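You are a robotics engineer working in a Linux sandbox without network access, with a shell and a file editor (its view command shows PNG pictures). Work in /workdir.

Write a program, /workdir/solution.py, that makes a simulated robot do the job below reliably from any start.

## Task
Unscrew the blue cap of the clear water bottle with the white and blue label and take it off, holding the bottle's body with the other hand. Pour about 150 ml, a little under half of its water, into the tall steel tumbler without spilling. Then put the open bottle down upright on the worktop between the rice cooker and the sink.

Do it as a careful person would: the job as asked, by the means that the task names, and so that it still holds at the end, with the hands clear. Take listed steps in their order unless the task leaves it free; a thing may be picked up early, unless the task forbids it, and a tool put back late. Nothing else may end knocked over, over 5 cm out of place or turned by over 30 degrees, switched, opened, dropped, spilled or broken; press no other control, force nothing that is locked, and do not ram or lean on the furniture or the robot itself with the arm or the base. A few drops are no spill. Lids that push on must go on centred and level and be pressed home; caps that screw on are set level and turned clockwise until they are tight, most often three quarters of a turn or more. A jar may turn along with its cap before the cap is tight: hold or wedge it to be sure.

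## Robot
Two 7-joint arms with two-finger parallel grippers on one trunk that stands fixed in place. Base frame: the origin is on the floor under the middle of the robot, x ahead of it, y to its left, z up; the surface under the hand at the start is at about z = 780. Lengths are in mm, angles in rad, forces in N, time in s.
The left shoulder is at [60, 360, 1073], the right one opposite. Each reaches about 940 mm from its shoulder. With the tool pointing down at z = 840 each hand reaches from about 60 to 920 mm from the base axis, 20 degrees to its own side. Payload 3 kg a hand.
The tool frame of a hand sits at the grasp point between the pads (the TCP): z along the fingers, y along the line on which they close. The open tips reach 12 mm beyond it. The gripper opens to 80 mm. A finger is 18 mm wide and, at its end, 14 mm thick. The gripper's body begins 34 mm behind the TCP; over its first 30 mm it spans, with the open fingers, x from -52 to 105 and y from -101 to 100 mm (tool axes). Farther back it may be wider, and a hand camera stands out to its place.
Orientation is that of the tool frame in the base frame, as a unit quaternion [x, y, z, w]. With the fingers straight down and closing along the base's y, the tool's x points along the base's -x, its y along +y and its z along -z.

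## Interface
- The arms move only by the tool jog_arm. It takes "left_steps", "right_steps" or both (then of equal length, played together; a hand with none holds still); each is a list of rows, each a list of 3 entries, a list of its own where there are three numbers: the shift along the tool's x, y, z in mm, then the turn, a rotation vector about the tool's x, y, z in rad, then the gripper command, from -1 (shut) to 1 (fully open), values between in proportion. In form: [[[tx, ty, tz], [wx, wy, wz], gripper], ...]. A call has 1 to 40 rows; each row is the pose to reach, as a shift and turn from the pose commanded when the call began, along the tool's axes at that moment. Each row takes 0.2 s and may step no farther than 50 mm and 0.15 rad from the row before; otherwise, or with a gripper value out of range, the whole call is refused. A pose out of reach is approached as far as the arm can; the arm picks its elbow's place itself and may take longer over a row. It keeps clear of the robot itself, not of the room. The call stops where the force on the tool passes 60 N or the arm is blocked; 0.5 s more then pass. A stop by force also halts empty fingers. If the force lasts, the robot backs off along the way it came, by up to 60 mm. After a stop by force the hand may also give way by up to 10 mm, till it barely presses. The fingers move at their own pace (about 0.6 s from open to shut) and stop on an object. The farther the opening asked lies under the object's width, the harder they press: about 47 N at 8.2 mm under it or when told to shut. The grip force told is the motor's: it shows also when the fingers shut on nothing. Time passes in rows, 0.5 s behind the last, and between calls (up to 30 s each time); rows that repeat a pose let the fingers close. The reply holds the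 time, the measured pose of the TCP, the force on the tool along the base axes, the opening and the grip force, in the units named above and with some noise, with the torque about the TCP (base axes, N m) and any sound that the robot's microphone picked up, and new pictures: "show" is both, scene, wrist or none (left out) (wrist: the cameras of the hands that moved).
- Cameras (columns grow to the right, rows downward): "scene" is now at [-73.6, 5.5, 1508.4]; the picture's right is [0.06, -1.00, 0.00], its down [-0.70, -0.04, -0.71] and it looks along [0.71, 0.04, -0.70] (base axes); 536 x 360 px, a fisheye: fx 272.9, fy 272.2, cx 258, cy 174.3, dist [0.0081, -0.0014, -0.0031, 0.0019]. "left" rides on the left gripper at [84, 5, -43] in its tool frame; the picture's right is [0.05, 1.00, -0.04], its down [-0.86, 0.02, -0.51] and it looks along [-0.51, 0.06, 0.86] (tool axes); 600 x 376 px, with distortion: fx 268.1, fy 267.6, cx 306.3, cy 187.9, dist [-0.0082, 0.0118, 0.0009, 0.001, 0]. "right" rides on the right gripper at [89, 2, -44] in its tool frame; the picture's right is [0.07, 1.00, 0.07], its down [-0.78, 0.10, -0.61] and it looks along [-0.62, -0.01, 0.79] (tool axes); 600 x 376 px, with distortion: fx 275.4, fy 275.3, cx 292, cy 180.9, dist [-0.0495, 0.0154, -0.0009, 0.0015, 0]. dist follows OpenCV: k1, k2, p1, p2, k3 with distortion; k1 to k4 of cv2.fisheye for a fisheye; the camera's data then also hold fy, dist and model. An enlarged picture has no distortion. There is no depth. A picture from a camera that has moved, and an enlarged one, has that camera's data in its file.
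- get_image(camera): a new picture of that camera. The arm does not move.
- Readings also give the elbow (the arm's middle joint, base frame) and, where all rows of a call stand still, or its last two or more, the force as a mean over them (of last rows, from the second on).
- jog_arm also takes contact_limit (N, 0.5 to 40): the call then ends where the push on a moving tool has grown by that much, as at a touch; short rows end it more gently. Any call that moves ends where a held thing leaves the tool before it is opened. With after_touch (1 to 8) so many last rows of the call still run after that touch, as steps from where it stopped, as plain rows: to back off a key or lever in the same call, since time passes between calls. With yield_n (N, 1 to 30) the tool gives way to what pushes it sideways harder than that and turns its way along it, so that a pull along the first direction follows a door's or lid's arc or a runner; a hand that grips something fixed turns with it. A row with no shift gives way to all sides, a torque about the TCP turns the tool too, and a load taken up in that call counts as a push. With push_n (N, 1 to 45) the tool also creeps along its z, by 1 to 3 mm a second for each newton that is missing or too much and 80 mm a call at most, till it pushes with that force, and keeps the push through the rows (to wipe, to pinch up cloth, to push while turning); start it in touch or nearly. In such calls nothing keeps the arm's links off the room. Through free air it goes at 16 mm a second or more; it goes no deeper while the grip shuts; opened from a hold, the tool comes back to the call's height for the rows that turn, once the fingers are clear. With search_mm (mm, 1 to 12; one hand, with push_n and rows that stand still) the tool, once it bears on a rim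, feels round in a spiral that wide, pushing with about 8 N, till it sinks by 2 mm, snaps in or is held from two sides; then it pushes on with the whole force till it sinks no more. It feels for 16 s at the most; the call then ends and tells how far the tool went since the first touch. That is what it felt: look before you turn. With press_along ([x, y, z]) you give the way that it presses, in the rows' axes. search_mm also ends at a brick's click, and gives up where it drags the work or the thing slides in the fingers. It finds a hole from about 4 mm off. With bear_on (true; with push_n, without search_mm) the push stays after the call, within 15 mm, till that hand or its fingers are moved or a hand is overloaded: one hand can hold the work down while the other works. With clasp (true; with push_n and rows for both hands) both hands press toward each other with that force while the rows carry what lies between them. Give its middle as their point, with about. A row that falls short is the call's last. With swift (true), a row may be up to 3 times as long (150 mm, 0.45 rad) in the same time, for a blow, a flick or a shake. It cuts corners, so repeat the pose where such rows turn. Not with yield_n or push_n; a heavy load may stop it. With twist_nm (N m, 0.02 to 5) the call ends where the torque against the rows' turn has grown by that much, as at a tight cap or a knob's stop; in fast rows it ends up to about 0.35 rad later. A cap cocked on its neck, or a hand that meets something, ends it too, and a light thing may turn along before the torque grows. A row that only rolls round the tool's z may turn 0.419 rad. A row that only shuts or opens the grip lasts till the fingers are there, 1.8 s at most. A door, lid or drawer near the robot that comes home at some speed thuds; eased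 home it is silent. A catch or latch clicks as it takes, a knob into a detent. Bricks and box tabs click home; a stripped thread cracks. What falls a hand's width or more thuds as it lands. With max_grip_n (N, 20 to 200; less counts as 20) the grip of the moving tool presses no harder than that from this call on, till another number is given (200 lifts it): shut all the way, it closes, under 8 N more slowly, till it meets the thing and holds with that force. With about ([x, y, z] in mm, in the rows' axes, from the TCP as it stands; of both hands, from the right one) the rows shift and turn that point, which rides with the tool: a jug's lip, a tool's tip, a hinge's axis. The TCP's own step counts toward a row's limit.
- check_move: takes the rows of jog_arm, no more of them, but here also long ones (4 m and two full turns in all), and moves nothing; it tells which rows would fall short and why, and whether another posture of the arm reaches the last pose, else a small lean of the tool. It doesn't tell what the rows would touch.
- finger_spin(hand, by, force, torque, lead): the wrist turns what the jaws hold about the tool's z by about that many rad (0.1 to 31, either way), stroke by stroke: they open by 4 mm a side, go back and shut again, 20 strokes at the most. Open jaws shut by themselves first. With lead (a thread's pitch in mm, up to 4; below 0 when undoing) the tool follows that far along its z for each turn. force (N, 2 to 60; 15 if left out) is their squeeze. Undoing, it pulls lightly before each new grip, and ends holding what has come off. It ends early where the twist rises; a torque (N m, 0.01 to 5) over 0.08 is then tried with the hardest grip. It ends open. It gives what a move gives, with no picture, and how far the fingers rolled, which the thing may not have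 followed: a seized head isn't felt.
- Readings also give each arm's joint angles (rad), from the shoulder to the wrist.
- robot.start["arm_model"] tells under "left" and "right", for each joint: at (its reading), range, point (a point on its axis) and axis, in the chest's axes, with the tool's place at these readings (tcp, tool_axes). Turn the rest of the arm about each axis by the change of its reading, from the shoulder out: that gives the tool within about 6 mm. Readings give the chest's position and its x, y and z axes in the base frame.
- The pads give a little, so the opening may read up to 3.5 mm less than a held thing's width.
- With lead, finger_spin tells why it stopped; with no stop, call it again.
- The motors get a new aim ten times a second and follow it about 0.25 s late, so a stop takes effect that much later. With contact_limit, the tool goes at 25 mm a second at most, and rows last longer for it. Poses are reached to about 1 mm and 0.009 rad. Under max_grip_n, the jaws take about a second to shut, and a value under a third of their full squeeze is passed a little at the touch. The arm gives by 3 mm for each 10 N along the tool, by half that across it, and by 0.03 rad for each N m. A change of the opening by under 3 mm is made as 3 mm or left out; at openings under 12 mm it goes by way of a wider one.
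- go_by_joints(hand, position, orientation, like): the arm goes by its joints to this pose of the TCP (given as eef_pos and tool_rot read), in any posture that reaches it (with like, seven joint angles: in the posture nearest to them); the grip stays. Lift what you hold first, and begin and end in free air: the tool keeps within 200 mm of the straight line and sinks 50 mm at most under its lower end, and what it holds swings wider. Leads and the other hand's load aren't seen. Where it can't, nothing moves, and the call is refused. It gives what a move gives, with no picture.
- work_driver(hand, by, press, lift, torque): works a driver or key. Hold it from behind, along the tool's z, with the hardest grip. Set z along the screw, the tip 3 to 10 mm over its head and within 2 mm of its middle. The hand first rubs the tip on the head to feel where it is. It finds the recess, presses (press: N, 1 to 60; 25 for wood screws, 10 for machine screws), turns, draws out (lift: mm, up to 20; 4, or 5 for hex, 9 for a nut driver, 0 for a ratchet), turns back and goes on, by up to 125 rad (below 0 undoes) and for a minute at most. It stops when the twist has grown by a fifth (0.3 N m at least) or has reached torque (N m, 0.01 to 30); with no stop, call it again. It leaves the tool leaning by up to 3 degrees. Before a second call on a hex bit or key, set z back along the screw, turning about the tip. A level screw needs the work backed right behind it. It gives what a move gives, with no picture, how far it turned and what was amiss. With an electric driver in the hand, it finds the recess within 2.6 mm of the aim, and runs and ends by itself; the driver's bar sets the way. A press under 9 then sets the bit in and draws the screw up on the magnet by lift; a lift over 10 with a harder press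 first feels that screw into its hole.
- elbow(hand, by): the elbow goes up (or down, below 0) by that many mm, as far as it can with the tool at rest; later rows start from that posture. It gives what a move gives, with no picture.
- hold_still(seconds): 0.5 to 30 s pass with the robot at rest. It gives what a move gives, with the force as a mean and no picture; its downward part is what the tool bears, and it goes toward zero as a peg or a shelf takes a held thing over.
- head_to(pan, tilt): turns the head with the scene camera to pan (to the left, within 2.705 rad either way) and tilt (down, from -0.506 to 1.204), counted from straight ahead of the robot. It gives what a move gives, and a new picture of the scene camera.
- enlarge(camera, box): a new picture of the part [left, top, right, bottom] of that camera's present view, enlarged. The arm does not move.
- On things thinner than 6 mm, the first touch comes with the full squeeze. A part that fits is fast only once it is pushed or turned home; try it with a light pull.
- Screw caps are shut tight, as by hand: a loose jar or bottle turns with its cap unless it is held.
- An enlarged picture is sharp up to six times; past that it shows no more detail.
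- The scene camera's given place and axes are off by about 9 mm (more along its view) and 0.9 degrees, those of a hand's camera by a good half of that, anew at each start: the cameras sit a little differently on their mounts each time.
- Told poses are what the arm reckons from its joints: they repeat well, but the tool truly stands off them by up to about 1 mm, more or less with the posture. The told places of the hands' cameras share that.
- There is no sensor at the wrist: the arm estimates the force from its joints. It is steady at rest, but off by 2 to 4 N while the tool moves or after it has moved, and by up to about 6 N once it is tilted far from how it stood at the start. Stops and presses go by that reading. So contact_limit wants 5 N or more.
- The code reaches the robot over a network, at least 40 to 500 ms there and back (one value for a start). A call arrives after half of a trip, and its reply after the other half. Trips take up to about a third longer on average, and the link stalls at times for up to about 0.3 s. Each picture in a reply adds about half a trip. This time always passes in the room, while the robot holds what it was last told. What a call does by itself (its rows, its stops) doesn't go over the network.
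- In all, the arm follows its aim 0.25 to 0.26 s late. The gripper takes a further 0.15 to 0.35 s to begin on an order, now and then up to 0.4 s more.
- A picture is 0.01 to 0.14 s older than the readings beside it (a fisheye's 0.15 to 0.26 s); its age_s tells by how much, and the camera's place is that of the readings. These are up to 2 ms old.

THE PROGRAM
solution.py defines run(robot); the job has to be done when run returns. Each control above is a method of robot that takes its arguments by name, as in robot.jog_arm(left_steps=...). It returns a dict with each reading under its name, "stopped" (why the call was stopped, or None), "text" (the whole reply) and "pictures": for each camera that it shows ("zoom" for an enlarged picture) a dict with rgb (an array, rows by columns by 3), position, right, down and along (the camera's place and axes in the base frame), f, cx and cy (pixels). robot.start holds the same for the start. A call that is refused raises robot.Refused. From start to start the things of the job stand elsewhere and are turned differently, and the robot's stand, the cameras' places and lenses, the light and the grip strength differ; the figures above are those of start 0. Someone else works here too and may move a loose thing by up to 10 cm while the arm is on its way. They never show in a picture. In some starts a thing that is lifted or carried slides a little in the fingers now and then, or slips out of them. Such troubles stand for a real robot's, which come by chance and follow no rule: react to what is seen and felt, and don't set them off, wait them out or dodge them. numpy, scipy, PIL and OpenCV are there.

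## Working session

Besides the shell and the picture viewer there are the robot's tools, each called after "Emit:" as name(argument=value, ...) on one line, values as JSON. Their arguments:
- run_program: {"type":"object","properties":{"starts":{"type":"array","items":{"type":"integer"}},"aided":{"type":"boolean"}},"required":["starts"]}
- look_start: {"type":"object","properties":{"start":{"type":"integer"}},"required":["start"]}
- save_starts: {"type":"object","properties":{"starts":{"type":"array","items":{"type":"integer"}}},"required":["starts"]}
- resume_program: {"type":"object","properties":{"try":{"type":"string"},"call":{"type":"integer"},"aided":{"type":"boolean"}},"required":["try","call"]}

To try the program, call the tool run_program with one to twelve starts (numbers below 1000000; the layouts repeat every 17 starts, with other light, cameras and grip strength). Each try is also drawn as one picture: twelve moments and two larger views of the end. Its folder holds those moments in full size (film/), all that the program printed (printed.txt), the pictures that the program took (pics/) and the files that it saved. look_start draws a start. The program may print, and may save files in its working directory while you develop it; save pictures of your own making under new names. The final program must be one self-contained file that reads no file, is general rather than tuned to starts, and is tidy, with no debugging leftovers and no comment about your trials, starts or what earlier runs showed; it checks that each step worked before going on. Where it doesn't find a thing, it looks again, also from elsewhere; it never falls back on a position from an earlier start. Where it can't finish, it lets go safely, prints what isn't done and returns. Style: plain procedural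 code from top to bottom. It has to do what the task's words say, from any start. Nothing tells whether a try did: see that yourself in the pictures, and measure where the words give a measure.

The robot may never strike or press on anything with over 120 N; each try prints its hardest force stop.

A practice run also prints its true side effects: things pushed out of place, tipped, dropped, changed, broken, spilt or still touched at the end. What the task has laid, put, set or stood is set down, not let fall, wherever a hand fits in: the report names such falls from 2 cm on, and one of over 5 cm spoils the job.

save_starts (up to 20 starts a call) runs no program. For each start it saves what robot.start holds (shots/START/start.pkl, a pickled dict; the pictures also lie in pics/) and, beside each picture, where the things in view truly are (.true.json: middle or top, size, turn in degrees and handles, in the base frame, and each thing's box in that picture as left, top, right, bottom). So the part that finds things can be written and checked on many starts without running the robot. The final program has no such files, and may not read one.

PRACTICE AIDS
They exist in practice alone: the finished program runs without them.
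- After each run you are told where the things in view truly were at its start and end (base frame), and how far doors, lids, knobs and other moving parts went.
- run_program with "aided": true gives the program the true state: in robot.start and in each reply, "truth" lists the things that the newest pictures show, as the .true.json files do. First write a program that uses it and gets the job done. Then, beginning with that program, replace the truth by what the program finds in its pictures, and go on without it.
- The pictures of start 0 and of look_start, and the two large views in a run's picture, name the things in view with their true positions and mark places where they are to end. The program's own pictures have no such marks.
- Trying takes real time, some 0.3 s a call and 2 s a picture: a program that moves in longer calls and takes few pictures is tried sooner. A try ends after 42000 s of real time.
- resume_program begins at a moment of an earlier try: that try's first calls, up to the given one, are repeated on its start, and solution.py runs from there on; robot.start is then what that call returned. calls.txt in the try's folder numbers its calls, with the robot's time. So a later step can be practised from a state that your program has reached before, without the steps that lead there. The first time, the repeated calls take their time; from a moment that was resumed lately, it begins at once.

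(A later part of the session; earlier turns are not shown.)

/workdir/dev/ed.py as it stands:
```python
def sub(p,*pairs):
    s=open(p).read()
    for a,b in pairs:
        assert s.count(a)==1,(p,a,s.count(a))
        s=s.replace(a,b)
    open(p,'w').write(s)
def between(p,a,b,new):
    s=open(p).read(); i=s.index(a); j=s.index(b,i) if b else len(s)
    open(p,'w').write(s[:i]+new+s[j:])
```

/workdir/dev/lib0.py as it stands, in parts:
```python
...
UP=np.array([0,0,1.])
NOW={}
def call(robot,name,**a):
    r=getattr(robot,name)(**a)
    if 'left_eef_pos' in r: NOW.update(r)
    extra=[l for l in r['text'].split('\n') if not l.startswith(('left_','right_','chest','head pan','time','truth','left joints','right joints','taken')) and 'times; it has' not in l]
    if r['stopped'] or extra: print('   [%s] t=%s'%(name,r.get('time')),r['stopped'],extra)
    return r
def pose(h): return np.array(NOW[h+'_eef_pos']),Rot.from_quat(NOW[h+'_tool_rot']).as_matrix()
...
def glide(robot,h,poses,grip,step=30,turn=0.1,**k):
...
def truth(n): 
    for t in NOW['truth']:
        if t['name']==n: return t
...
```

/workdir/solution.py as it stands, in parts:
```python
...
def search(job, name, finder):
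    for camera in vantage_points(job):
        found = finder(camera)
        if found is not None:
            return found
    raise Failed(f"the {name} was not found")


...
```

```bash
cd /workdir && ls runs/018_start127 runs/018_start127/pics | head -120; grep -n "^#6[3-7] \|^#11[89] \|^#12[01] " runs/018_start127/log.txt | cut -c1-250; sed -n 115,123p runs/018_start127/calls.txt | cut -c1-200; cat dev/lib0.py
```

```text
runs/018_start127:
calls.txt
film
film.png
log.txt
meas.pkl
pics
printed.txt
solution.py

runs/018_start127/pics:
000_left.json
000_left.png
000_right.json
000_right.png
000_scene.json
000_scene.png
001_scene.json
001_scene.png
002_zoom.json
002_zoom.png
003_scene.json
003_scene.png
004_zoom.json
004_zoom.png
005_zoom.json
005_zoom.png
006_left.json
006_left.png
007_zoom.json
007_zoom.png
008_left.json
008_left.png
009_zoom.json
009_zoom.png
010_right.json
010_right.png
011_zoom.json
011_zoom.png
012_right.json
012_right.png
013_scene.json
013_scene.png
014_scene.json
014_scene.png
015_scene.json
015_scene.png
017_right.json
017_right.png
018_zoom.json
018_zoom.png
019_right.json
019_right.png
020_zoom.json
020_zoom.png
023_right.json
023_right.png
024_zoom.json
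024_zoom.png
025_right.json
025_right.png
027_right.json
027_right.png
028_zoom.json
028_zoom.png
029_right.json
029_right.png
030_zoom.json
030_zoom.png
034_left.json
034_left.png
035_zoom.json
035_zoom.png
036_right.json
036_right.png
037_zoom.json
037_zoom.png
038_right.json
038_right.png
039_zoom.json
039_zoom.png
041_left.json
041_left.png
042_zoom.json
042_zoom.png
044_left.json
044_left.png
045_zoom.json
045_zoom.png
047_right.json
047_right.png
048_zoom.json
048_zoom.png
051_left.json
051_left.png
053_left.json
053_left.png
056_right.json
056_right.png
057_zoom.json
057_zoom.png
059_right.json
059_right.png
060_zoom.json
060_zoom.png
069_left.json
069_left.png
073_left.json
073_left.png
081_right.json
081_right.png
083_right.json
083_right.png
084_right.json
084_right.png
088_right.json
088_right.png
089_zoom.json
089_zoom.png
092_left.json
79:#63 jog_arm left rows 17 t=77.0 real 11 [649.3, 324.3, 883.0] q [ 0.92  0.62 -0.61  2.29 -2.12  1.11 -0.07] F [-1.7, 1.0, -4.1] w 58.2 36.1 
84:#64 hold_still left rows 0 t=78.8 real 4 [649.5, 324.4, 882.4] q [ 0.92  0.62 -0.61  2.29 -2.12  1.11 -0.07] F [-1.7, 1.4, -3.9] w 58.2 35.8 
90:#66 jog_arm left rows 2 t=81.1 real 5 [649.8, 324.6, 871.1] q [ 0.92  0.66 -0.59  2.28 -2.11  1.12 -0.06] F [-0.9, 2.8, -3.5] w 59.2 39.3 
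93:#67 jog_arm left rows 14 t=83.7 real 6 [650.4, 325.0, 854.3] q [ 0.9   0.71 -0.58  2.25 -2.1   1.13 -0.04] F [-0.7, 1.9, -2.8] w 59.5 40.0 ["stopped in row 9 (left hand): the force on the tool changed by as much as was asked; the commanded pose no
184:#118 jog_arm left rows 14 t=157.7 real 6 [688.7, 328.0, 854.0] q [ 0.86  0.77 -0.59  2.13 -2.1   1.06 -0.06] F [-1.3, 2.2, 2.1] w 60.2 40.2 ["stopped in row 10 (left hand): the force on the tool changed by as much as was asked; the commanded pose
186:#119 jog_arm left rows 15 t=161.3 real 41 [687.8, 327.9, 854.5] q [ 0.86  0.77 -0.59  2.13 -2.1   1.06 -0.05] F [-0.7, 1.8, 2.0] w 80.0 0.0 
188:#120 jog_arm left rows 6 t=163.2 real 4 [624.1, 288.0, 854.3] q [ 0.98  0.68 -0.55  2.3  -2.    1.17 -0.06] F [-1.6, 1.6, -0.6] w 80.0 0.0 
190:#121 jog_arm left rows 5 t=164.9 real 22 [572.7, 257.5, 1033.0] q [ 1.13  0.   -0.62  2.57 -2.01  1.31 -0.51] F [-1.3, 1.8, -0.2] w 80.0 0.0 
115 151.7 s hold_still
116 151.9 s get_image
117 155.0 s jog_arm
118 157.7 s jog_arm
119 161.3 s jog_arm
120 163.2 s jog_arm
121 164.9 s jog_arm
122 165.1 s get_image
123 165.5 s enlarge
import numpy as np, cv2
from scipy.spatial.transform import Rotation as Rot
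np.set_printoptions(precision=2,suppress=True,linewidth=200)
UP=np.array([0,0,1.])
NOW={}
def call(robot,name,**a):
    r=getattr(robot,name)(**a)
    if 'left_eef_pos' in r: NOW.update(r)
    extra=[l for l in r['text'].split('\n') if not l.startswith(('left_','right_','chest','head pan','time','truth','left joints','right joints','taken')) and 'times; it has' not in l]
    if r['stopped'] or extra: print('   [%s] t=%s'%(name,r.get('time')),r['stopped'],extra)
    return r
def pose(h): return np.array(NOW[h+'_eef_pos']),Rot.from_quat(NOW[h+'_tool_rot']).as_matrix()
def rows_for(h,poses,grip):
    p0,R0=pose(h)
    return [[(R0.T@(p-p0)).tolist(),Rot.from_matrix(R0.T@R).as_rotvec().tolist(),grip] for p,R in poses]
def glide(robot,h,poses,grip,step=30,turn=0.1,**k):
    p0,R0=pose(h); out=[]
    for p,R in poses:
        w=Rot.from_matrix(R@R0.T).as_rotvec()
        n=int(np.ceil(max(np.linalg.norm(p-p0)/step,np.linalg.norm(w)/turn,1e-6)))
        out+=[(p0+(p-p0)*s,Rot.from_rotvec(w*s).as_matrix()@R0) for s in np.arange(1,n+1)/n]
        p0,R0=p,R
    for i in range(0,len(out),38):
        r=call(robot,'jog_arm',**{h+'_steps':rows_for(h,out[i:i+38],grip)},**k)
        if r['stopped']: break
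    p,R=pose(h)
    print(h,'at',p,'err',p-poses[-1][0],'%.3f'%Rot.from_matrix(R@poses[-1][1].T).magnitude(),'q',NOW[h+'_joint angles'],'F',NOW[h+'_contact_force'],'w',NOW[h+'_grip_width'],NOW[h+'_gripper_force'])
    return r
def side(psi):
    z=np.array([np.cos(psi),np.sin(psi),0]); return np.stack([UP,np.cross(z,UP),z],1)
def down(psi):
    x=-np.array([np.cos(psi),np.sin(psi),0]); return np.stack([x,np.cross(-UP,x),-UP],1)
def quat(R): return Rot.from_matrix(R).as_quat().tolist()
def project(p,X):
    d=np.asarray(X,float)-p['position']; x,y,z=d@p['right'],d@p['down'],d@p['along']
    k=p.get('dist'); fy=p.get('fy',p['f'])
    if p.get('model')=='fisheye':
        r=np.hypot(x,y)+1e-9; th=np.arctan2(r,z); t2=th*th
        s=th*(1+t2*(k[0]+t2*(k[1]+t2*(k[2]+t2*k[3]))))/r
        a,b=x*s,y*s
    else:
        z=np.maximum(z,1e-3); a,b=x/z,y/z
        if k is not None:
            r2=np.minimum(a*a+b*b,4); g=1+r2*(k[0]+r2*(k[1]+r2*k[4]))
            a,b=a*g+2*k[2]*a*b+k[3]*(r2+2*a*a), b*g+k[2]*(r2+2*b*b)+2*k[3]*a*b
    return np.stack([p['cx']+p['f']*a,p['cy']+fy*b],-1)
MOUNT={}
def cam_now(robot,c):
    if c=='scene': return MOUNT['scene']
    m=MOUNT[c]; p,R=pose(c); out=dict(m)
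    out['position']=p+R@m['position']
    for k in ('right','down','along'): out[k]=R@m[k]
    return out
def init(robot,start=None):
    s=start or robot.start
    NOW.update(s)
    MOUNT['scene']=s['pictures']['scene']
    for c in ('left','right'):
        m=dict(s['pictures'][c]); p,R=pose(c)
        m['position']=R.T@(m['position']-p)
        for k in ('right','down','along'): m[k]=R.T@m[k]
        MOUNT[c]=m
    NOW.update(robot.start)
def zoom(robot,c,X,rad):
    cam=cam_now(robot,c); u,v=project(cam,X); h=cam['f']*rad/np.linalg.norm(X-cam['position'])
    H,W=cam['rgb'].shape[:2]
    box=[int(np.clip(u-h,0,W-8)),int(np.clip(v-h,0,H-8)),int(np.clip(u+h,8,W)),int(np.clip(v+h,8,H))]
    return call(robot,'enlarge',camera=c,box=box)['pictures']['zoom']
def weigh(robot,h,tag,sec=2):
    r=call(robot,'hold_still',seconds=sec); print('WEIGH',tag,r[h+'_mean force'],r[h+'_moment'],'t',r['time']); return np.array(r[h+'_mean force'])
def truth(n): 
    for t in NOW['truth']:
        if t['name']==n: return t
def gocam(robot,h,X,cam_pos,like=None,roll=0):
    pass
```

View /workdir/runs/018_start127/film.png

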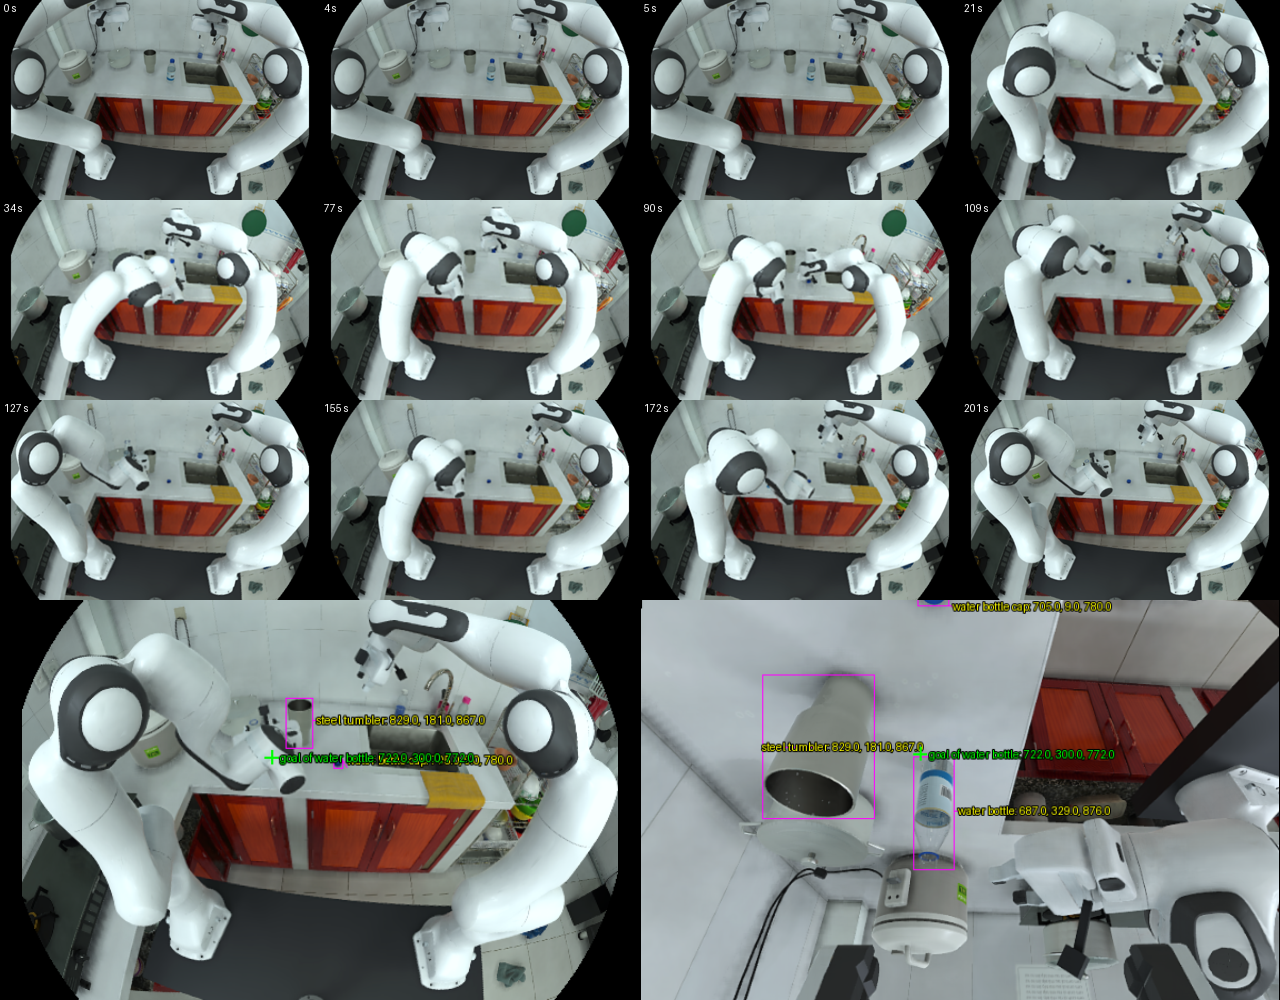

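```bash
cd /workdir && cat dev/lib0.py > solution.py && cat >> solution.py <<'E'
def show(robot,tag):
    r=robot.get_image(camera='left'); NOW.update(r); t=truth('water bottle'); p,R=pose('left')
    print('   ',tag,t and (t['centre'],t.get('tilt'),t.get('yaw'),'in tool',((np.array(t['centre'])-p)@R).round(1)))
def run(robot):
    NOW.update(robot.start); h='left'
    show(robot,'start')
    ws=np.linspace(NOW[h+'_grip_width'],80,6)[1:]
    call(robot,'jog_arm',left_steps=[[[0,0,0],[0,0,0],w/40-1] for w in np.repeat(ws,3)])
    show(robot,'open')
    p,R=pose(h)
    for z in (10,20,35,50,60,70,80,90,105):
        glide(robot,h,[(p+z*UP,R)],1,step=6)
        show(robot,'up %d'%z)
    glide(robot,h,[(p+105*UP-60*R[:,2],R)],1,step=10)
    show(robot,'back')
E
```

```text
(no output)
```

Emit:
resume_program(try="018_start127", call=118, aided=true)

```text
start 127: the program ran to its end; ended at 177 s after 23 calls; force stops 0; side effects: water is still touched; picture: runs/019_start127/film.png
truly, at the start (base frame, mm): water bottle middle [715.0, -2.0, 876.0], turned 175.0 degrees; steel tumbler middle [829.0, 181.0, 867.0], turned -39.0 degrees; back worktop top [722.0, 300.0, 772.0], turned -86.0 degrees; water bottle cap middle [715.0, -2.0, 975.0], turned 175.0 degrees
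truly, at the end (base frame, mm): water bottle middle [629.0, 303.0, 980.0], turned -175.0 degrees; steel tumbler middle [829.0, 181.0, 867.0], turned -39.0 degrees; back worktop top [722.0, 300.0, 772.0], turned -86.0 degrees; water bottle cap middle [705.0, 9.0, 780.0], turned 47.0 degrees; soup pot lid middle [934.0, 503.0, 896.0], turned -15.0 degrees; soup pot middle [934.0, 503.0, 824.0], turned -15.0 degrees; rice cooker cook lever middle [784.0, 704.0, 871.0], slid to -0.0 (shut 0.0, open 16.0)
truly, parts that move: rice cooker cook lever slides from 0 (shut) to 16 (open) mm: -0 at the start, -0 to -0 on the way, -0 at the end; sink cupboard left door turns from 0 (shut) to 100 (open) degrees: 0 at the start, 0 to 0 on the way, 0 at the end
    start ([689.0, 328.0, 876.0], 0, -168.0, 'in tool', array([21.7,  0.2,  0.2]))
    open ([680.0, 334.0, 876.0], 0, -174.0, 'in tool', array([21.7, -9.2, -3.4]))
left at [687.7 327.7 863.6] err [-0.1 -0.2 -0.7] 0.001 q [0.869, 0.747, -0.602, 2.145, -2.103, 1.061, -0.07] F [-2.6, 2.7, -3.9] w 80.0 0.1
    up 10 ([680.0, 334.0, 885.0], 0, -175.0, 'in tool', array([21.4, -9.3, -3.2]))
left at [688.7 328.7 874.8] err [0.9 0.8 0.5] 0.002 q [0.874, 0.719, -0.613, 2.157, -2.11, 1.056, -0.084] F [-3.1, 2.7, -2.4] w 80.0 0.0
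    up 20 ([681.0, 334.0, 896.0], 0, -175.0, 'in tool', array([21.2, -8.5, -3.7]))
left at [687.2 327.4 889.1] err [-0.6 -0.5 -0.2] 0.002 q [0.885, 0.677, -0.627, 2.176, -2.119, 1.051, -0.106] F [-0.9, 2.8, -2.4] w 80.0 0.0
    up 35 ([679.0, 333.0, 910.0], 0, -175.0, 'in tool', array([20.9, -9. , -4. ]))
left at [687.7 328.1 903.6] err [-0.1  0.2 -0.7] 0.010 q [0.892, 0.639, -0.639, 2.189, -2.114, 1.045, -0.136] F [-2.1, 3.3, -2.7] w 80.0 0.1
    up 50 ([680.0, 334.0, 925.0], 0, -174.0, 'in tool', array([21.4, -9. , -3.4]))
left at [687.8 327.7 914.7] err [ 0.  -0.2  0.4] 0.002 q [0.899, 0.607, -0.651, 2.203, -2.133, 1.04, -0.145] F [-1.7, 2.0, -5.4] w 80.0 0.1
    up 60 ([680.0, 334.0, 936.0], 0, -175.0, 'in tool', array([21.3, -9.4, -3.3]))
left at [687.7 327.5 923.9] err [-0.1 -0.4 -0.4] 0.002 q [0.906, 0.581, -0.66, 2.211, -2.138, 1.037, -0.162] F [-1.3, 2.3, -3.5] w 80.0 0.0
    up 70 ([680.0, 334.0, 945.0], 0, -175.0, 'in tool', array([21.1, -9.5, -3.1]))
left at [687.3 328.8 934.9] err [-0.5  0.9  0.6] 0.002 q [0.911, 0.55, -0.67, 2.222, -2.147, 1.033, -0.18] F [-2.3, 2.4, -3.7] w 80.0 0.0
    up 80 ([679.0, 335.0, 956.0], 0, -175.0, 'in tool', array([21.1, -9.5, -3.8]))
left at [688.9 327.7 944.4] err [ 1.1 -0.2  0.1] 0.006 q [0.916, 0.529, -0.679, 2.225, -2.149, 1.033, -0.206] F [-2.4, 2.7, -2.3] w 80.0 0.0
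    up 90 ([681.0, 333.0, 965.0], 1, -175.0, 'in tool', array([20.6, -8.7, -3.8]))
left at [687.1 327.3 958.6] err [-0.7 -0.6 -0.7] 0.002 q [0.925, 0.482, -0.691, 2.241, -2.155, 1.028, -0.229] F [0.2, 1.3, -3.9] w 80.0 0.1
    up 105 ([679.0, 333.0, 980.0], 0, -175.0, 'in tool', array([21.4, -9. , -3.9]))
left at [636.5 296.6 959.1] err [-0.11 -0.01  0.02] 0.003 q [1.021, 0.375, -0.665, 2.384, -2.093, 1.136, -0.258] F [-2.1, 3.3, -1.6] w 80.0 0.1
    back ([629.0, 303.0, 980.0], 0, -175.0, 'in tool', array([21. , -9.3, -3. ]))
```

```bash
cd /workdir && cat > dev/exp_cling.py <<'E'
h='left'
def show(robot,tag):
    r=robot.get_image(camera='left'); NOW.update(r); t=truth('water bottle'); p,R=pose('left')
    print('   ',tag,t and (t['centre'],t.get('tilt'),t.get('yaw'),'in tool',((np.array(t['centre'])-p)@R).round(1)))
    return np.array(t['centre'])
def T(v): return Rot.from_rotvec(v).as_matrix()
def run(robot):
    NOW.update(robot.start)
    ws=np.linspace(NOW[h+'_grip_width'],80,6)[1:]
    p,R=pose(h); foot=p-82*UP
    def about(c,w): return (c+T(R@w)@(p-c),T(R@w)@R)
    for m in ORDER:
        print('MOVE',m)
        if m=='ease': call(robot,'jog_arm',left_steps=[[[0,0,0],[0,0,0],w/40-1] for w in np.repeat(ws,3)])
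        if m=='fast': call(robot,'jog_arm',left_steps=[[[0,0,0],[0,0,0],1]]*3)
        if m=='shut': call(robot,'jog_arm',left_steps=[[[0,0,0],[0,0,0],-1]]*3,max_grip_n=20); show(robot,m); continue
        if m=='down':
            glide(robot,h,[(p-20*UP,R)],1,step=4); show(robot,'low'); glide(robot,h,[(p-10*UP,R)],1,step=4); p=p-20*UP
            if show(robot,'test')[2]<880: break
            glide(robot,h,[(p,R)],1,step=4); continue
        if m=='pitch': glide(robot,h,[about(p,np.array([0,a,0])) for a in (0.15,-0.15,0)],1,step=5,turn=0.05)
        if m=='roll': glide(robot,h,[about(p,np.array([0,0,a])) for a in (0.15,-0.15,0)],1,step=5,turn=0.05)
        if m=='yaw': glide(robot,h,[about(p,np.array([a,0,0])) for a in (0.28,-0.28,0)],1,step=5,turn=0.145)
        show(robot,m)
        glide(robot,h,[(p+10*UP,R)],1,step=4)
        if show(robot,'test')[2]<880: break
        glide(robot,h,[(p,R)],1,step=4)
    else: return print('STILL STUCK')
    print('FREE after',m)
    glide(robot,h,[(pose(h)[0]-60*R[:,2],R)],1,step=10)
    show(robot,'back')
E
(cat dev/lib0.py dev/exp_cling.py; echo "ORDER=['ease','shut','fast','down','pitch','roll','yaw']") > solution.py
```

```text
(no output)
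```

Emit:
resume_program(try="018_start127", call=118, aided=true)

```text
start 127: the program ran to its end; ended at 178 s after 18 calls; force stops 1, the hardest at 67 N; side effects: none; picture: runs/020_start127/film.png
truly, at the start (base frame, mm): water bottle middle [715.0, -2.0, 876.0], turned 175.0 degrees; steel tumbler middle [829.0, 181.0, 867.0], turned -39.0 degrees; back worktop top [722.0, 300.0, 772.0], turned -86.0 degrees; water bottle cap middle [715.0, -2.0, 975.0], turned 175.0 degrees
truly, at the end (base frame, mm): water bottle middle [683.0, 335.0, 876.0], turned -173.0 degrees; steel tumbler middle [829.0, 181.0, 867.0], turned -39.0 degrees; back worktop top [722.0, 300.0, 772.0], turned -86.0 degrees; water bottle cap middle [705.0, 9.0, 780.0], turned 47.0 degrees; soup pot lid middle [934.0, 503.0, 896.0], turned -15.0 degrees; soup pot middle [934.0, 503.0, 824.0], turned -15.0 degrees; rice cooker cook lever middle [784.0, 704.0, 871.0], slid to -0.0 (shut 0.0, open 16.0)
truly, parts that move: rice cooker cook lever slides from 0 (shut) to 16 (open) mm: -0 at the start, -0 to -0 on the way, -0 at the end
MOVE ease
    ease ([680.0, 334.0, 876.0], 0, -175.0, 'in tool', array([21.7, -9.2, -3.5]))
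left at [688.9 327.9 864. ] err [ 0.1 -0.1 -0.3] 0.005 q [0.866, 0.745, -0.602, 2.143, -2.105, 1.058, -0.066] F [-0.7, 1.7, -2.8] w 80.0 0.0
    test ([681.0, 334.0, 885.0], 0, -175.0, 'in tool', array([21.1, -9.2, -3.5]))
left at [689.1 328.3 854.1] err [ 0.3  0.3 -0.2] 0.009 q [0.859, 0.771, -0.59, 2.128, -2.086, 1.059, -0.073] F [-1.6, 2.0, 1.3] w 80.0 0.1
MOVE shut
    shut ([686.0, 326.0, 876.0], 0, -174.0, 'in tool', array([22. ,  0.4, -3.9]))
MOVE fast
    fast ([681.0, 334.0, 876.0], 0, -175.0, 'in tool', array([22. , -9. , -3.8]))
left at [688.9 327.3 864.7] err [ 0.1 -0.7  0.4] 0.007 q [0.866, 0.742, -0.602, 2.145, -2.108, 1.056, -0.075] F [-1.4, 3.0, -2.3] w 80.0 0.0
    test ([681.0, 333.0, 886.0], 0, -175.0, 'in tool', array([21.3, -8.9, -3.8]))
left at [688.3 328.3 854.1] err [-0.5  0.3 -0.2] 0.004 q [0.857, 0.771, -0.588, 2.129, -2.091, 1.063, -0.068] F [-1.5, 2.1, 0.1] w 80.0 0.0
MOVE down
left at [688.6 328.4 853.5] err [-0.2  0.4 19.2] 0.022 q [0.852, 0.778, -0.585, 2.122, -2.087, 1.065, -0.086] F [-16.8, 0.2, 52.8] w 80.0 0.6
    low ([681.0, 334.0, 876.0], 0, -174.0, 'in tool', array([22.4, -9.2, -3.4]))
   [jog_arm] t=175.6 stopped in row 2 (left hand): the force on the tool passed its limit at 67 N (the readings are from after the stop); the commanded pose is now the measured one ['stops so far: 1, the hardest at 67 N', 'stopped in row 2 (left hand): the force on the tool passed its limit at 67 N (the readings are from after the stop); the commanded pose is now the measured one']
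left at [690.3 328.9 851.4] err [1.5 0.9 7.1] 0.027 q [0.852, 0.78, -0.586, 2.121, -2.087, 1.059, -0.093] F [-2.7, 3.1, 1.6] w 80.0 0.1
    test ([683.0, 335.0, 876.0], 0, -173.0, 'in tool', array([24.4, -9.6, -3. ]))
FREE after down
   [jog_arm] t=177.7 None ['stops so far: 1, the hardest at 67 N']
left at [639.6 297.3 852. ] err [ 0.45 -0.24  0.64] 0.004 q [0.944, 0.703, -0.552, 2.255, -2.021, 1.148, -0.068] F [-1.1, 2.7, 1.6] w 80.0 0.1
    back ([683.0, 335.0, 876.0], 0, -173.0, 'in tool', array([24. , -9.2, 56.8]))
```

```bash
cd /workdir && (cat dev/lib0.py dev/exp_cling.py; echo "ORDER=['ease','pitch','pitch','roll','yaw']") > solution.py
```

```text
(no output)
```

Emit:
resume_program(try="018_start127", call=118, aided=true)

```text
start 127: the program ran to its end; ended at 189 s after 25 calls; force stops 0; side effects: water is still touched; picture: runs/021_start127/film.png
truly, at the start (base frame, mm): water bottle middle [715.0, -2.0, 876.0], turned 175.0 degrees; steel tumbler middle [829.0, 181.0, 867.0], turned -39.0 degrees; back worktop top [722.0, 300.0, 772.0], turned -86.0 degrees; water bottle cap middle [715.0, -2.0, 975.0], turned 175.0 degrees
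truly, at the end (base frame, mm): water bottle middle [681.0, 334.0, 876.0], turned -175.0 degrees; steel tumbler middle [829.0, 181.0, 867.0], turned -39.0 degrees; back worktop top [722.0, 300.0, 772.0], turned -86.0 degrees; soup pot lid middle [934.0, 503.0, 896.0], turned -15.0 degrees; soup pot middle [934.0, 503.0, 824.0], turned -15.0 degrees; water bottle cap middle [705.0, 9.0, 780.0], turned 47.0 degrees; rice cooker cook lever middle [784.0, 704.0, 871.0], slid to -0.0 (shut 0.0, open 16.0)
truly, parts that move: rice cooker cook lever slides from 0 (shut) to 16 (open) mm: -0 at the start, -0 to -0 on the way, -0 at the end
.8 328.3 854.4] err [0.  0.3 0.1] 0.007 q [0.859, 0.771, -0.59, 2.128, -2.087, 1.059, -0.072] F [-1.1, 1.8, -0.4] w 80.0 0.1
MOVE pitch
left at [688.7 327.8 854.1] err [-0.1 -0.2 -0.2] 0.004 q [0.855, 0.77, -0.586, 2.131, -2.1, 1.065, -0.065] F [-3.4, 2.9, 0.5] w 80.0 0.1
    pitch ([681.0, 334.0, 876.0], 0, -175.0, 'in tool', array([21.9, -9.3, -3.4]))
left at [688.8 327.5 863.9] err [ 0.  -0.5 -0.4] 0.003 q [0.86, 0.742, -0.595, 2.145, -2.107, 1.063, -0.073] F [-1.7, 3.1, -3.0] w 80.0 0.1
    test ([681.0, 334.0, 885.0], 0, -175.0, 'in tool', array([21.1, -9.5, -3.3]))
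left at [689.1 328.4 855.2] err [0.3 0.4 0.9] 0.003 q [0.853, 0.768, -0.586, 2.131, -2.101, 1.066, -0.061] F [-2.6, 3.1, -0.4] w 80.0 0.0
MOVE pitch
left at [688.2 327.7 854.2] err [-0.6 -0.3 -0.1] 0.007 q [0.848, 0.766, -0.578, 2.131, -2.093, 1.072, -0.073] F [-3.8, 2.2, 3.8] w 80.0 0.1
    pitch ([680.0, 334.0, 876.0], 0, -174.0, 'in tool', array([21.8, -9.7, -3.6]))
left at [689.1 328.5 864. ] err [ 0.3  0.5 -0.3] 0.008 q [0.852, 0.742, -0.586, 2.14, -2.1, 1.066, -0.084] F [-2.8, 2.5, -3.0] w 80.0 0.1
    test ([681.0, 334.0, 885.0], 0, -175.0, 'in tool', array([21. , -8.9, -3.9]))
left at [689.3 328.  854.6] err [0.5 0.  0.3] 0.003 q [0.845, 0.766, -0.578, 2.131, -2.105, 1.072, -0.065] F [-1.3, 2.1, -1.4] w 80.0 0.0
MOVE roll
left at [688.8 327.5 854.7] err [ 0.  -0.5  0.4] 0.010 q [0.855, 0.768, -0.588, 2.133, -2.107, 1.061, -0.051] F [-1.2, 1.1, 2.1] w 80.0 0.0
    roll ([681.0, 334.0, 876.0], 1, -175.0, 'in tool', array([21.4, -9.4, -3.4]))
left at [688.1 328.  863.3] err [-0.7  0.  -1. ] 0.003 q [0.862, 0.745, -0.597, 2.143, -2.1, 1.059, -0.077] F [-2.1, 2.3, -3.0] w 80.0 0.1
    test ([680.0, 334.0, 885.0], 0, -175.0, 'in tool', array([21.7, -9.3, -3.8]))
left at [688.9 328.4 854.8] err [0.1 0.4 0.5] 0.005 q [0.855, 0.768, -0.588, 2.129, -2.094, 1.063, -0.066] F [-1.5, 2.4, -0.6] w 80.0 0.0
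MOVE yaw
left at [688.8 328.5 854.4] err [0.  0.5 0.1] 0.003 q [0.874, 0.78, -0.607, 2.129, -2.094, 1.054, -0.051] F [-1.7, 0.6, 0.1] w 80.0 0.2
    yaw ([681.0, 335.0, 876.0], 0, -175.0, 'in tool', array([21.7, -9.5, -3.2]))
left at [688.9 327.6 863.5] err [ 0.1 -0.4 -0.8] 0.007 q [0.881, 0.754, -0.616, 2.143, -2.103, 1.051, -0.061] F [-2.3, 2.9, -2.6] w 80.0 0.1
    test ([681.0, 334.0, 885.0], 0, -175.0, 'in tool', array([21.6, -9.5, -3.4]))
left at [688.7 327.6 854.5] err [-0.1 -0.4  0.2] 0.008 q [0.873, 0.78, -0.604, 2.128, -2.084, 1.056, -0.056] F [-2.7, 2.1, -0.6] w 80.0 0.1
STILL STUCK
```

```bash
cd /workdir && (cat dev/lib0.py dev/exp_cling.py; echo "ORDER=['ease','roll','roll','yaw','pitch']") > solution.py
```

```text
(no output)
```

Emit:
resume_program(try="018_start127", call=118, aided=true)

```text
start 127: the program ran to its end; ended at 189 s after 25 calls; force stops 0; side effects: water is still touched; picture: runs/022_start127/film.png
truly, at the start (base frame, mm): water bottle middle [715.0, -2.0, 876.0], turned 175.0 degrees; steel tumbler middle [829.0, 181.0, 867.0], turned -39.0 degrees; back worktop top [722.0, 300.0, 772.0], turned -86.0 degrees; water bottle cap middle [715.0, -2.0, 975.0], turned 175.0 degrees
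truly, at the end (base frame, mm): water bottle middle [681.0, 334.0, 876.0], turned -175.0 degrees; steel tumbler middle [829.0, 181.0, 867.0], turned -39.0 degrees; back worktop top [722.0, 300.0, 772.0], turned -86.0 degrees; soup pot lid middle [934.0, 503.0, 896.0], turned -15.0 degrees; soup pot middle [934.0, 503.0, 824.0], turned -15.0 degrees; water bottle cap middle [705.0, 9.0, 780.0], turned 47.0 degrees; rice cooker cook lever middle [784.0, 704.0, 871.0], slid to -0.0 (shut 0.0, open 16.0)
truly, parts that move: rice cooker cook lever slides from 0 (shut) to 16 (open) mm: -0 at the start, -0 to -0 on the way, -0 at the end
28.3 854.1] err [ 0.3  0.3 -0.2] 0.009 q [0.859, 0.771, -0.59, 2.128, -2.086, 1.059, -0.073] F [-1.6, 2.0, 1.3] w 80.0 0.1
MOVE roll
left at [688.9 328.1 854.1] err [ 0.1  0.1 -0.2] 0.005 q [0.855, 0.77, -0.588, 2.131, -2.105, 1.066, -0.058] F [-2.4, 2.0, 1.1] w 80.0 0.1
    roll ([681.0, 334.0, 876.0], 0, -175.0, 'in tool', array([21.9, -9.1, -3.6]))
left at [688.8 327.6 864.4] err [ 0.  -0.4  0.1] 0.002 q [0.862, 0.742, -0.595, 2.143, -2.1, 1.063, -0.079] F [-1.9, 2.1, -3.4] w 80.0 0.1
    test ([681.0, 334.0, 886.0], 0, -175.0, 'in tool', array([21.6, -9.5, -3.3]))
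left at [688.6 328.3 854.4] err [-0.2  0.3  0.1] 0.004 q [0.853, 0.77, -0.585, 2.131, -2.094, 1.068, -0.066] F [-1.7, 1.3, 0.5] w 80.0 0.0
MOVE roll
left at [688.7 327.8 854.4] err [-0.1 -0.2  0.1] 0.005 q [0.848, 0.764, -0.581, 2.133, -2.108, 1.066, -0.063] F [-1.8, 2.5, 0.6] w 80.0 0.2
    roll ([681.0, 334.0, 876.0], 0, -175.0, 'in tool', array([21.6, -9.3, -3.4]))
left at [688.7 327.7 863.9] err [-0.1 -0.3 -0.4] 0.003 q [0.853, 0.738, -0.588, 2.143, -2.103, 1.063, -0.08] F [-0.8, 1.3, -3.7] w 80.0 0.0
    test ([681.0, 334.0, 885.0], 0, -175.0, 'in tool', array([21.1, -9.3, -3.3]))
left at [689.4 328.4 854.3] err [0.6 0.4 0. ] 0.008 q [0.845, 0.77, -0.578, 2.128, -2.096, 1.075, -0.063] F [-2.1, 2.1, -0.9] w 80.0 0.1
MOVE yaw
left at [688.  328.3 854.3] err [-0.8  0.3  0. ] 0.004 q [0.867, 0.773, -0.6, 2.135, -2.103, 1.058, -0.056] F [-1.5, 2.3, -2.2] w 80.0 0.0
    yaw ([681.0, 334.0, 876.0], 0, -175.0, 'in tool', array([21.7, -8.5, -3. ]))
left at [688.9 327.8 864.8] err [ 0.1 -0.2  0.5] 0.002 q [0.871, 0.745, -0.607, 2.143, -2.101, 1.052, -0.072] F [-0.8, 1.0, -3.3] w 80.0 0.1
    test ([681.0, 334.0, 886.0], 0, -175.0, 'in tool', array([21.2, -9.3, -3.5]))
left at [688.8 327.4 854.3] err [ 0.  -0.6  0. ] 0.003 q [0.864, 0.773, -0.595, 2.129, -2.094, 1.058, -0.059] F [-1.6, 2.1, -0.2] w 80.0 0.0
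MOVE pitch
left at [688.9 328.4 854.3] err [0.1 0.4 0. ] 0.004 q [0.859, 0.771, -0.592, 2.129, -2.098, 1.059, -0.063] F [-2.9, 0.9, 2.4] w 80.0 0.0
    pitch ([681.0, 334.0, 876.0], 0, -175.0, 'in tool', array([21.7, -8.9, -3.8]))
left at [688.8 328.3 864.1] err [ 0.   0.3 -0.2] 0.002 q [0.864, 0.744, -0.6, 2.143, -2.105, 1.056, -0.072] F [-2.4, 3.6, -3.8] w 80.0 0.1
    test ([681.0, 334.0, 885.0], 0, -175.0, 'in tool', array([20.9, -8.8, -3.7]))
left at [689.1 328.5 854.4] err [0.3 0.5 0.1] 0.003 q [0.874, 0.778, -0.607, 2.129, -2.091, 1.051, -0.054] F [-2.8, 3.1, -1.6] w 80.0 0.0
STILL STUCK
```

```bash
cd /workdir && cat > dev/widths.py <<'E'
import re,glob,sys,os
for d in sorted(glob.glob('/workdir/runs/0*')):
    if len(sys.argv)>1 and not any(os.path.basename(d).startswith(a) for a in sys.argv[1:]): continue
    f=d+'/log.txt'
    if not os.path.exists(f): f=d+'/printed.txt'
    if not os.path.exists(f): continue
    seq={'left':[],'right':[]}; 
    m=re.search(r'BOTTLE_GRIP_N = (\d+)',open(d+'/solution.py').read()) if os.path.exists(d+'/solution.py') else None
    for l in open(f):
        k=re.match(r'#(\d+) (jog_arm|finger_spin) (\w+) rows.* w (\S+) (\S+)',l)
        if k and float(k[5])>5:
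            w,F=float(k[4]),float(k[5]); s=seq[k[3]]
            if not s or abs(s[-1][1]-w)>0.45 or abs(s[-1][2]-F)>6: s.append((int(k[1]),w,F))
    if seq['left'] or seq['right']:
        a,b=sorted(seq.values(),key=lambda s:-(s[0][1] if s else 0))
        print(os.path.basename(d),m and m[1],' '.join('#%d:%.1f/%.0f'%x for x in a),'|',' '.join('#%d:%.1f/%.0f'%x for x in b))
E
python3 dev/widths.py
```

```text
010_start105 40 #48:59.5/34 #67:60.0/36 #71:59.5/34 | #57:31.9/25
012_start102 40 #48:57.8/27 | #58:31.5/27
012_start103 40 #50:59.6/44 #66:58.9/41 | #60:31.5/21
012_start104 40 #48:57.0/44 #50:56.4/44 | 
012_start106 40 #50:58.9/32 | #59:31.9/22
012_start107 40 #49:56.7/34 | #58:31.7/23
012_start108 40 #47:57.7/39 | #56:32.0/20 #57:31.7/27
012_start109 40 #46:60.7/22 | #55:32.0/22
012_start110 40 #47:58.5/35 | #56:31.8/22
013_start103 40 #50:59.6/43 | #94:31.6/22
013_start104 40 #48:57.1/44 #50:56.3/44 | #93:32.0/21
013_start111 40 #48:59.6/34 #89:58.7/35 | #57:31.9/22
015_start111 40 #48:59.6/34 #82:59.0/36 | #57:31.9/23
015_start112 40 #48:59.6/33 | #57:31.6/22
015_start113 40 #47:56.6/27 | #56:31.9/27
015_start114 40 #47:56.6/36 | #56:31.5/26
015_start115 40 #48:58.4/20 #81:57.7/21 | #57:31.5/21
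015_start116 40 #49:56.7/37 #80:55.9/39 | #58:31.7/23
015_start117 40 #46:59.5/36 | #55:32.0/22
015_start118 40 #46:57.0/37 | #55:31.4/25
015_start119 40 #47:60.5/25 | #61:31.6/25
015_start120 40 #50:58.9/27 | #64:31.9/27
015_start121 40 #48:59.1/34 | #62:31.5/25
015_start122 40 #48:58.0/44 #71:56.6/38 | #57:31.9/21
018_start103 40 #50:59.6/44 #125:58.9/42 | #67:31.6/22
018_start104 40 #49:57.1/45 #110:56.3/43 | #66:32.0/22
018_start115 40 #49:58.4/21 #61:57.7/21 | #58:31.8/21
018_start118 40 #46:57.0/37 | #55:31.4/25
018_start120 40 #51:58.9/27 | #68:31.6/27
018_start123 40 #49:58.7/36 | #58:31.9/25
018_start124 40 #49:58.9/36 | #58:31.9/22
018_start125 40 #48:59.1/39 | #57:32.0/22
018_start126 40 #47:58.8/30 #62:58.0/28 #91:57.5/27 | #56:31.9/24 #57:31.7/30
018_start127 40 #48:58.2/36 #66:59.2/39 #79:60.0/42 #140:59.2/35 #147:58.5/36 | #57:32.0/20
018_start128 40 #59:59.5/34 #113:59.0/31 | #68:31.8/23
018_start136 40 #49:60.5/31 | #66:31.5/24 #67:31.5/31
```

```bash
cd /workdir && cat > dev/exp_cling.py <<'E'
import io,contextlib
h='left'
def show(robot,tag):
    r=robot.get_image(camera='left'); NOW.update(r); t=truth('water bottle'); p,R=pose('left')
    print('   ',tag,t and (t['centre'],t.get('tilt'),t.get('yaw'),((np.array(t['centre'])-p)@R).round(1).tolist()),NOW[h+'_contact_force'],NOW[h+'_grip_width'])
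    return np.array(t['centre'])
def T(v): return Rot.from_rotvec(v).as_matrix()
def go(robot,poses,grip=1,**k):
    with contextlib.redirect_stdout(io.StringIO()): r=glide(robot,h,poses,grip,**k)
    if r['stopped'] and 'asked' not in r['stopped']: print(r['stopped'][:90])
def run(robot):
    NOW.update(robot.start)
    ws=np.linspace(NOW[h+'_grip_width'],80,6)[1:]
    p,R=pose(h)
    for m,d in ORDER:
        print('MOVE',m,d); q=p-d*UP
        if m=='ease': call(robot,'jog_arm',left_steps=[[[0,0,0],[0,0,0],w/40-1] for w in np.repeat(ws,3)]); continue
        if m=='hard': call(robot,'jog_arm',left_steps=[[[0,0,0],[0,0,0],-1]]*3,max_grip_n=200); show(robot,m); call(robot,'jog_arm',left_steps=[[[0,0,0],[0,0,0],1]]*3)
        if m=='jerk': go(robot,[(p+20*UP,R)],step=40); show(robot,'jerk'); go(robot,[(p,R)],step=4)
        if d: go(robot,[(q,R)],step=2); show(robot,'pressed')
        if m=='pitch': go(robot,[(q,R@T([0,a,0])) for a in (0.1,-0.1,0)],turn=0.03)
        if m=='roll': go(robot,[(q,R@T([0,0,a])) for a in (0.08,-0.08,0)],turn=0.03)
        if m=='yaw': go(robot,[(q,R@T([a,0,0])) for a in (0.25,-0.25,0)],turn=0.07)
        if m=='back': go(robot,[(q-10*R[:,2],R),(q,R)],step=3)
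        if m=='side': go(robot,[(q+a*R[:,1],R) for a in (-8,8,0)],step=3)
        if d: show(robot,m)
        go(robot,[(p+10*UP,R)],step=4)
        if show(robot,'test')[2]<880: break
        go(robot,[(p,R)],step=4)
    else: return print('STILL STUCK')
    print('FREE after',m)
    go(robot,[(pose(h)[0]-60*R[:,2],R)],step=10)
    show(robot,'back')
E
(cat dev/lib0.py dev/exp_cling.py; echo "ORDER=[('ease',0),('jerk',0),('hard',0),('press',6),('yaw',6),('back',6),('side',6),('pitch',6),('roll',6),('press',12)]") > solution.py
```

```text
(no output)
```

Emit:
resume_program(try="018_start127", call=118, aided=true)

```text
start 127: the program ran to its end; ended at 180 s after 20 calls; force stops 0; side effects: water is still touched; picture: runs/023_start127/film.png
truly, at the start (base frame, mm): water bottle middle [715.0, -2.0, 876.0], turned 175.0 degrees; steel tumbler middle [829.0, 181.0, 867.0], turned -39.0 degrees; back worktop top [722.0, 300.0, 772.0], turned -86.0 degrees; water bottle cap middle [715.0, -2.0, 975.0], turned 175.0 degrees
truly, at the end (base frame, mm): water bottle middle [629.0, 303.0, 880.0], turned -175.0 degrees; steel tumbler middle [829.0, 181.0, 867.0], turned -39.0 degrees; back worktop top [722.0, 300.0, 772.0], turned -86.0 degrees; water bottle cap middle [705.0, 9.0, 780.0], turned 47.0 degrees; soup pot lid middle [934.0, 503.0, 896.0], turned -15.0 degrees; soup pot middle [934.0, 503.0, 824.0], turned -15.0 degrees; rice cooker cook lever middle [784.0, 704.0, 871.0], slid to -0.0 (shut 0.0, open 16.0)
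truly, parts that move: rice cooker cook lever slides from 0 (shut) to 16 (open) mm: -0 at the start, -0 to -0 on the way, -0 at the end
MOVE ease 0
MOVE jerk 0
    jerk ([681.0, 334.0, 895.0], 0, -175.0, [21.7, -8.9, -3.2]) [-1.2, 2.1, -1.5] 80.0
    test ([681.0, 334.0, 885.0], 0, -174.0, [20.9, -9.3, -3.9]) [-1.2, 2.7, -2.7] 80.0
MOVE hard 0
    hard ([686.0, 326.0, 876.0], 0, -174.0, [21.8, 0.4, -3.5]) [-1.8, 2.3, 1.7] 61.0
    test ([681.0, 334.0, 886.0], 0, -175.0, [21.6, -9.2, -3.4]) [-1.1, 2.3, -3.4] 80.0
MOVE press 6
    pressed ([681.0, 334.0, 876.0], 0, -175.0, [21.9, -9.6, -3.9]) [-3.3, 1.7, 12.8] 80.0
    press ([681.0, 334.0, 876.0], 0, -175.0, [21.9, -9.6, -3.9]) [-3.3, 1.7, 12.8] 80.0
    test ([680.0, 334.0, 879.0], 0, -175.0, [21.4, -9.5, -3.8]) [-2.3, 3.2, -1.7] 80.0
FREE after press
    back ([629.0, 303.0, 880.0], 1, -175.0, [21.2, -9.3, -4.3]) [-0.8, 4.0, -0.7] 80.0
```

```bash
cd /workdir && cat runs/023_start127/printed.txt
```

```text
MOVE ease 0
MOVE jerk 0
    jerk ([681.0, 334.0, 895.0], 0, -175.0, [21.7, -8.9, -3.2]) [-1.2, 2.1, -1.5] 80.0
    test ([681.0, 334.0, 885.0], 0, -174.0, [20.9, -9.3, -3.9]) [-1.2, 2.7, -2.7] 80.0
MOVE hard 0
    hard ([686.0, 326.0, 876.0], 0, -174.0, [21.8, 0.4, -3.5]) [-1.8, 2.3, 1.7] 61.0
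    test ([681.0, 334.0, 886.0], 0, -175.0, [21.6, -9.2, -3.4]) [-1.1, 2.3, -3.4] 80.0
MOVE press 6
    pressed ([681.0, 334.0, 876.0], 0, -175.0, [21.9, -9.6, -3.9]) [-3.3, 1.7, 12.8] 80.0
    press ([681.0, 334.0, 876.0], 0, -175.0, [21.9, -9.6, -3.9]) [-3.3, 1.7, 12.8] 80.0
    test ([680.0, 334.0, 879.0], 0, -175.0, [21.4, -9.5, -3.8]) [-2.3, 3.2, -1.7] 80.0
FREE after press
    back ([629.0, 303.0, 880.0], 1, -175.0, [21.2, -9.3, -4.3]) [-0.8, 4.0, -0.7] 80.0
```

```bash
cd /workdir && python3 - <<'E'
import sys; sys.path.insert(0,'dev')
from ed import *
between('dev/exp_cling.py',"        if d: go(robot,[(q,R)],step=2)","        go(robot,[(p+10*UP,R)],step=4)",'''        mid={'pitch':[(q,R@T([0,a,0])) for a in (0.1,-0.1,0)],'roll':[(q,R@T([0,0,a])) for a in (0.08,-0.08,0)],
             'yaw':[(q,R@T([a,0,0])) for a in (0.2,-0.2,0)],'back':[(q-10*R[:,2],R),(q,R)],'side':[(q+a*R[:,1],R) for a in (-8,8,0)]}.get(m,[(q,R)]*3)
        if d: go(robot,[(q,R)]+mid+[(p,R)],step=3,turn=0.04); show(robot,m)
''')
E
(cat dev/lib0.py dev/exp_cling.py; echo "ORDER=[('ease',0),('press',7),('yaw',7),('back',7),('side',7),('pitch',7),('roll',7),('press',12),('yaw',12),('side',12),('pitch',11),('press',16)]") > solution.py
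```

```text
(no output)
```

Emit:
resume_program(try="018_start127", call=118, aided=true)

```text
start 127: the program ran to its end; ended at 192 s after 22 calls; force stops 0; side effects: none; picture: runs/024_start127/film.png
truly, at the start (base frame, mm): water bottle middle [715.0, -2.0, 876.0], turned 175.0 degrees; steel tumbler middle [829.0, 181.0, 867.0], turned -39.0 degrees; back worktop top [722.0, 300.0, 772.0], turned -86.0 degrees; water bottle cap middle [715.0, -2.0, 975.0], turned 175.0 degrees
truly, at the end (base frame, mm): water bottle middle [685.0, 329.0, 876.0], turned -175.0 degrees; steel tumbler middle [829.0, 181.0, 867.0], turned -39.0 degrees; back worktop top [722.0, 300.0, 772.0], turned -86.0 degrees; water bottle cap middle [705.0, 9.0, 780.0], turned 47.0 degrees; soup pot lid middle [934.0, 503.0, 896.0], turned -15.0 degrees; soup pot middle [934.0, 503.0, 824.0], turned -15.0 degrees; rice cooker cook lever middle [784.0, 704.0, 871.0], slid to -0.0 (shut 0.0, open 16.0)
truly, parts that move: rice cooker cook lever slides from 0 (shut) to 16 (open) mm: -0 at the start, -0 to -0 on the way, -0 at the end
MOVE ease 0
MOVE press 7
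    press ([681.0, 334.0, 876.0], 0, -175.0, [21.8, -9.3, -3.1]) [-2.5, 2.5, 2.2] 80.0
    test ([681.0, 334.0, 885.0], 0, -175.0, [21.4, -9.3, -3.7]) [-2.5, 1.0, -2.8] 80.0
MOVE yaw 7
    yaw ([681.0, 334.0, 876.0], 1, -175.0, [21.9, -9.1, -3.4]) [-0.5, 2.6, -2.8] 80.0
    test ([681.0, 334.0, 886.0], 1, -175.0, [21.5, -9.5, -3.7]) [-2.0, 2.5, -3.6] 80.0
MOVE back 7
    back ([682.0, 336.0, 876.0], 0, -171.0, [22.0, -9.6, -1.2]) [-3.2, 2.5, -0.1] 80.0
    test ([681.0, 333.0, 886.0], 1, -175.0, [21.5, -8.9, -4.3]) [-1.9, 2.5, -2.2] 80.0
MOVE side 7
    side ([685.0, 329.0, 876.0], 0, -175.0, [21.7, -2.4, -2.7]) [-2.7, 2.4, 0.4] 80.0
    test ([685.0, 329.0, 876.0], 0, -175.0, [11.5, -2.7, -2.6]) [-2.4, 2.8, -1.0] 80.0
FREE after side
    back ([685.0, 329.0, 876.0], 0, -175.0, [11.8, -2.5, 57.0]) [0.2, 3.1, 1.3] 80.0
```

```bash
cd /workdir && ls runs/018_start127/film runs/018_start127/pics | tail -60 | tr '\n' ' '; python3 - <<'E'
from PIL import Image
import glob
ims=[]
for s in (127,123,125,126,128,136):
    im=Image.open(f'/workdir/runs/018_start{s}/film.png').convert('RGB'); ims.append(im.crop((640,600,1280,1000)))
W=Image.new('RGB',(1920,800))
for k,im in enumerate(ims): W.paste(im,(k%3*640,k//3*400))
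W.save('/workdir/pics/m.png')
E
```

```text
116_zoom.json 116_zoom.png 117_right.json 117_right.png 118_zoom.json 118_zoom.png 120_right.json 120_right.png 121_zoom.json 121_zoom.png 128_left.json 128_left.png 129_right.json 129_right.png 130_zoom.json 130_zoom.png 133_left.json 133_left.png 141_left.json 141_left.png 142_zoom.json 142_zoom.png 144_left.json 144_left.png 145_zoom.json 145_zoom.png 146_right.json 146_right.png 147_zoom.json 147_zoom.png 148_right.json 148_right.png 149_zoom.json 149_zoom.png 150_left.json 150_left.png 153_left.json 153_left.png 154_zoom.json 154_zoom.png 156_right.json 156_right.png 157_zoom.json 157_zoom.png 159_left.json 159_left.png 161_left.json 161_left.png 162_right.json 162_right.png 163_zoom.json 163_zoom.png 167_left.json 167_left.png 170_left.json 170_left.png 177_left.json 177_left.png 178_zoom.json 178_zoom.png 
```

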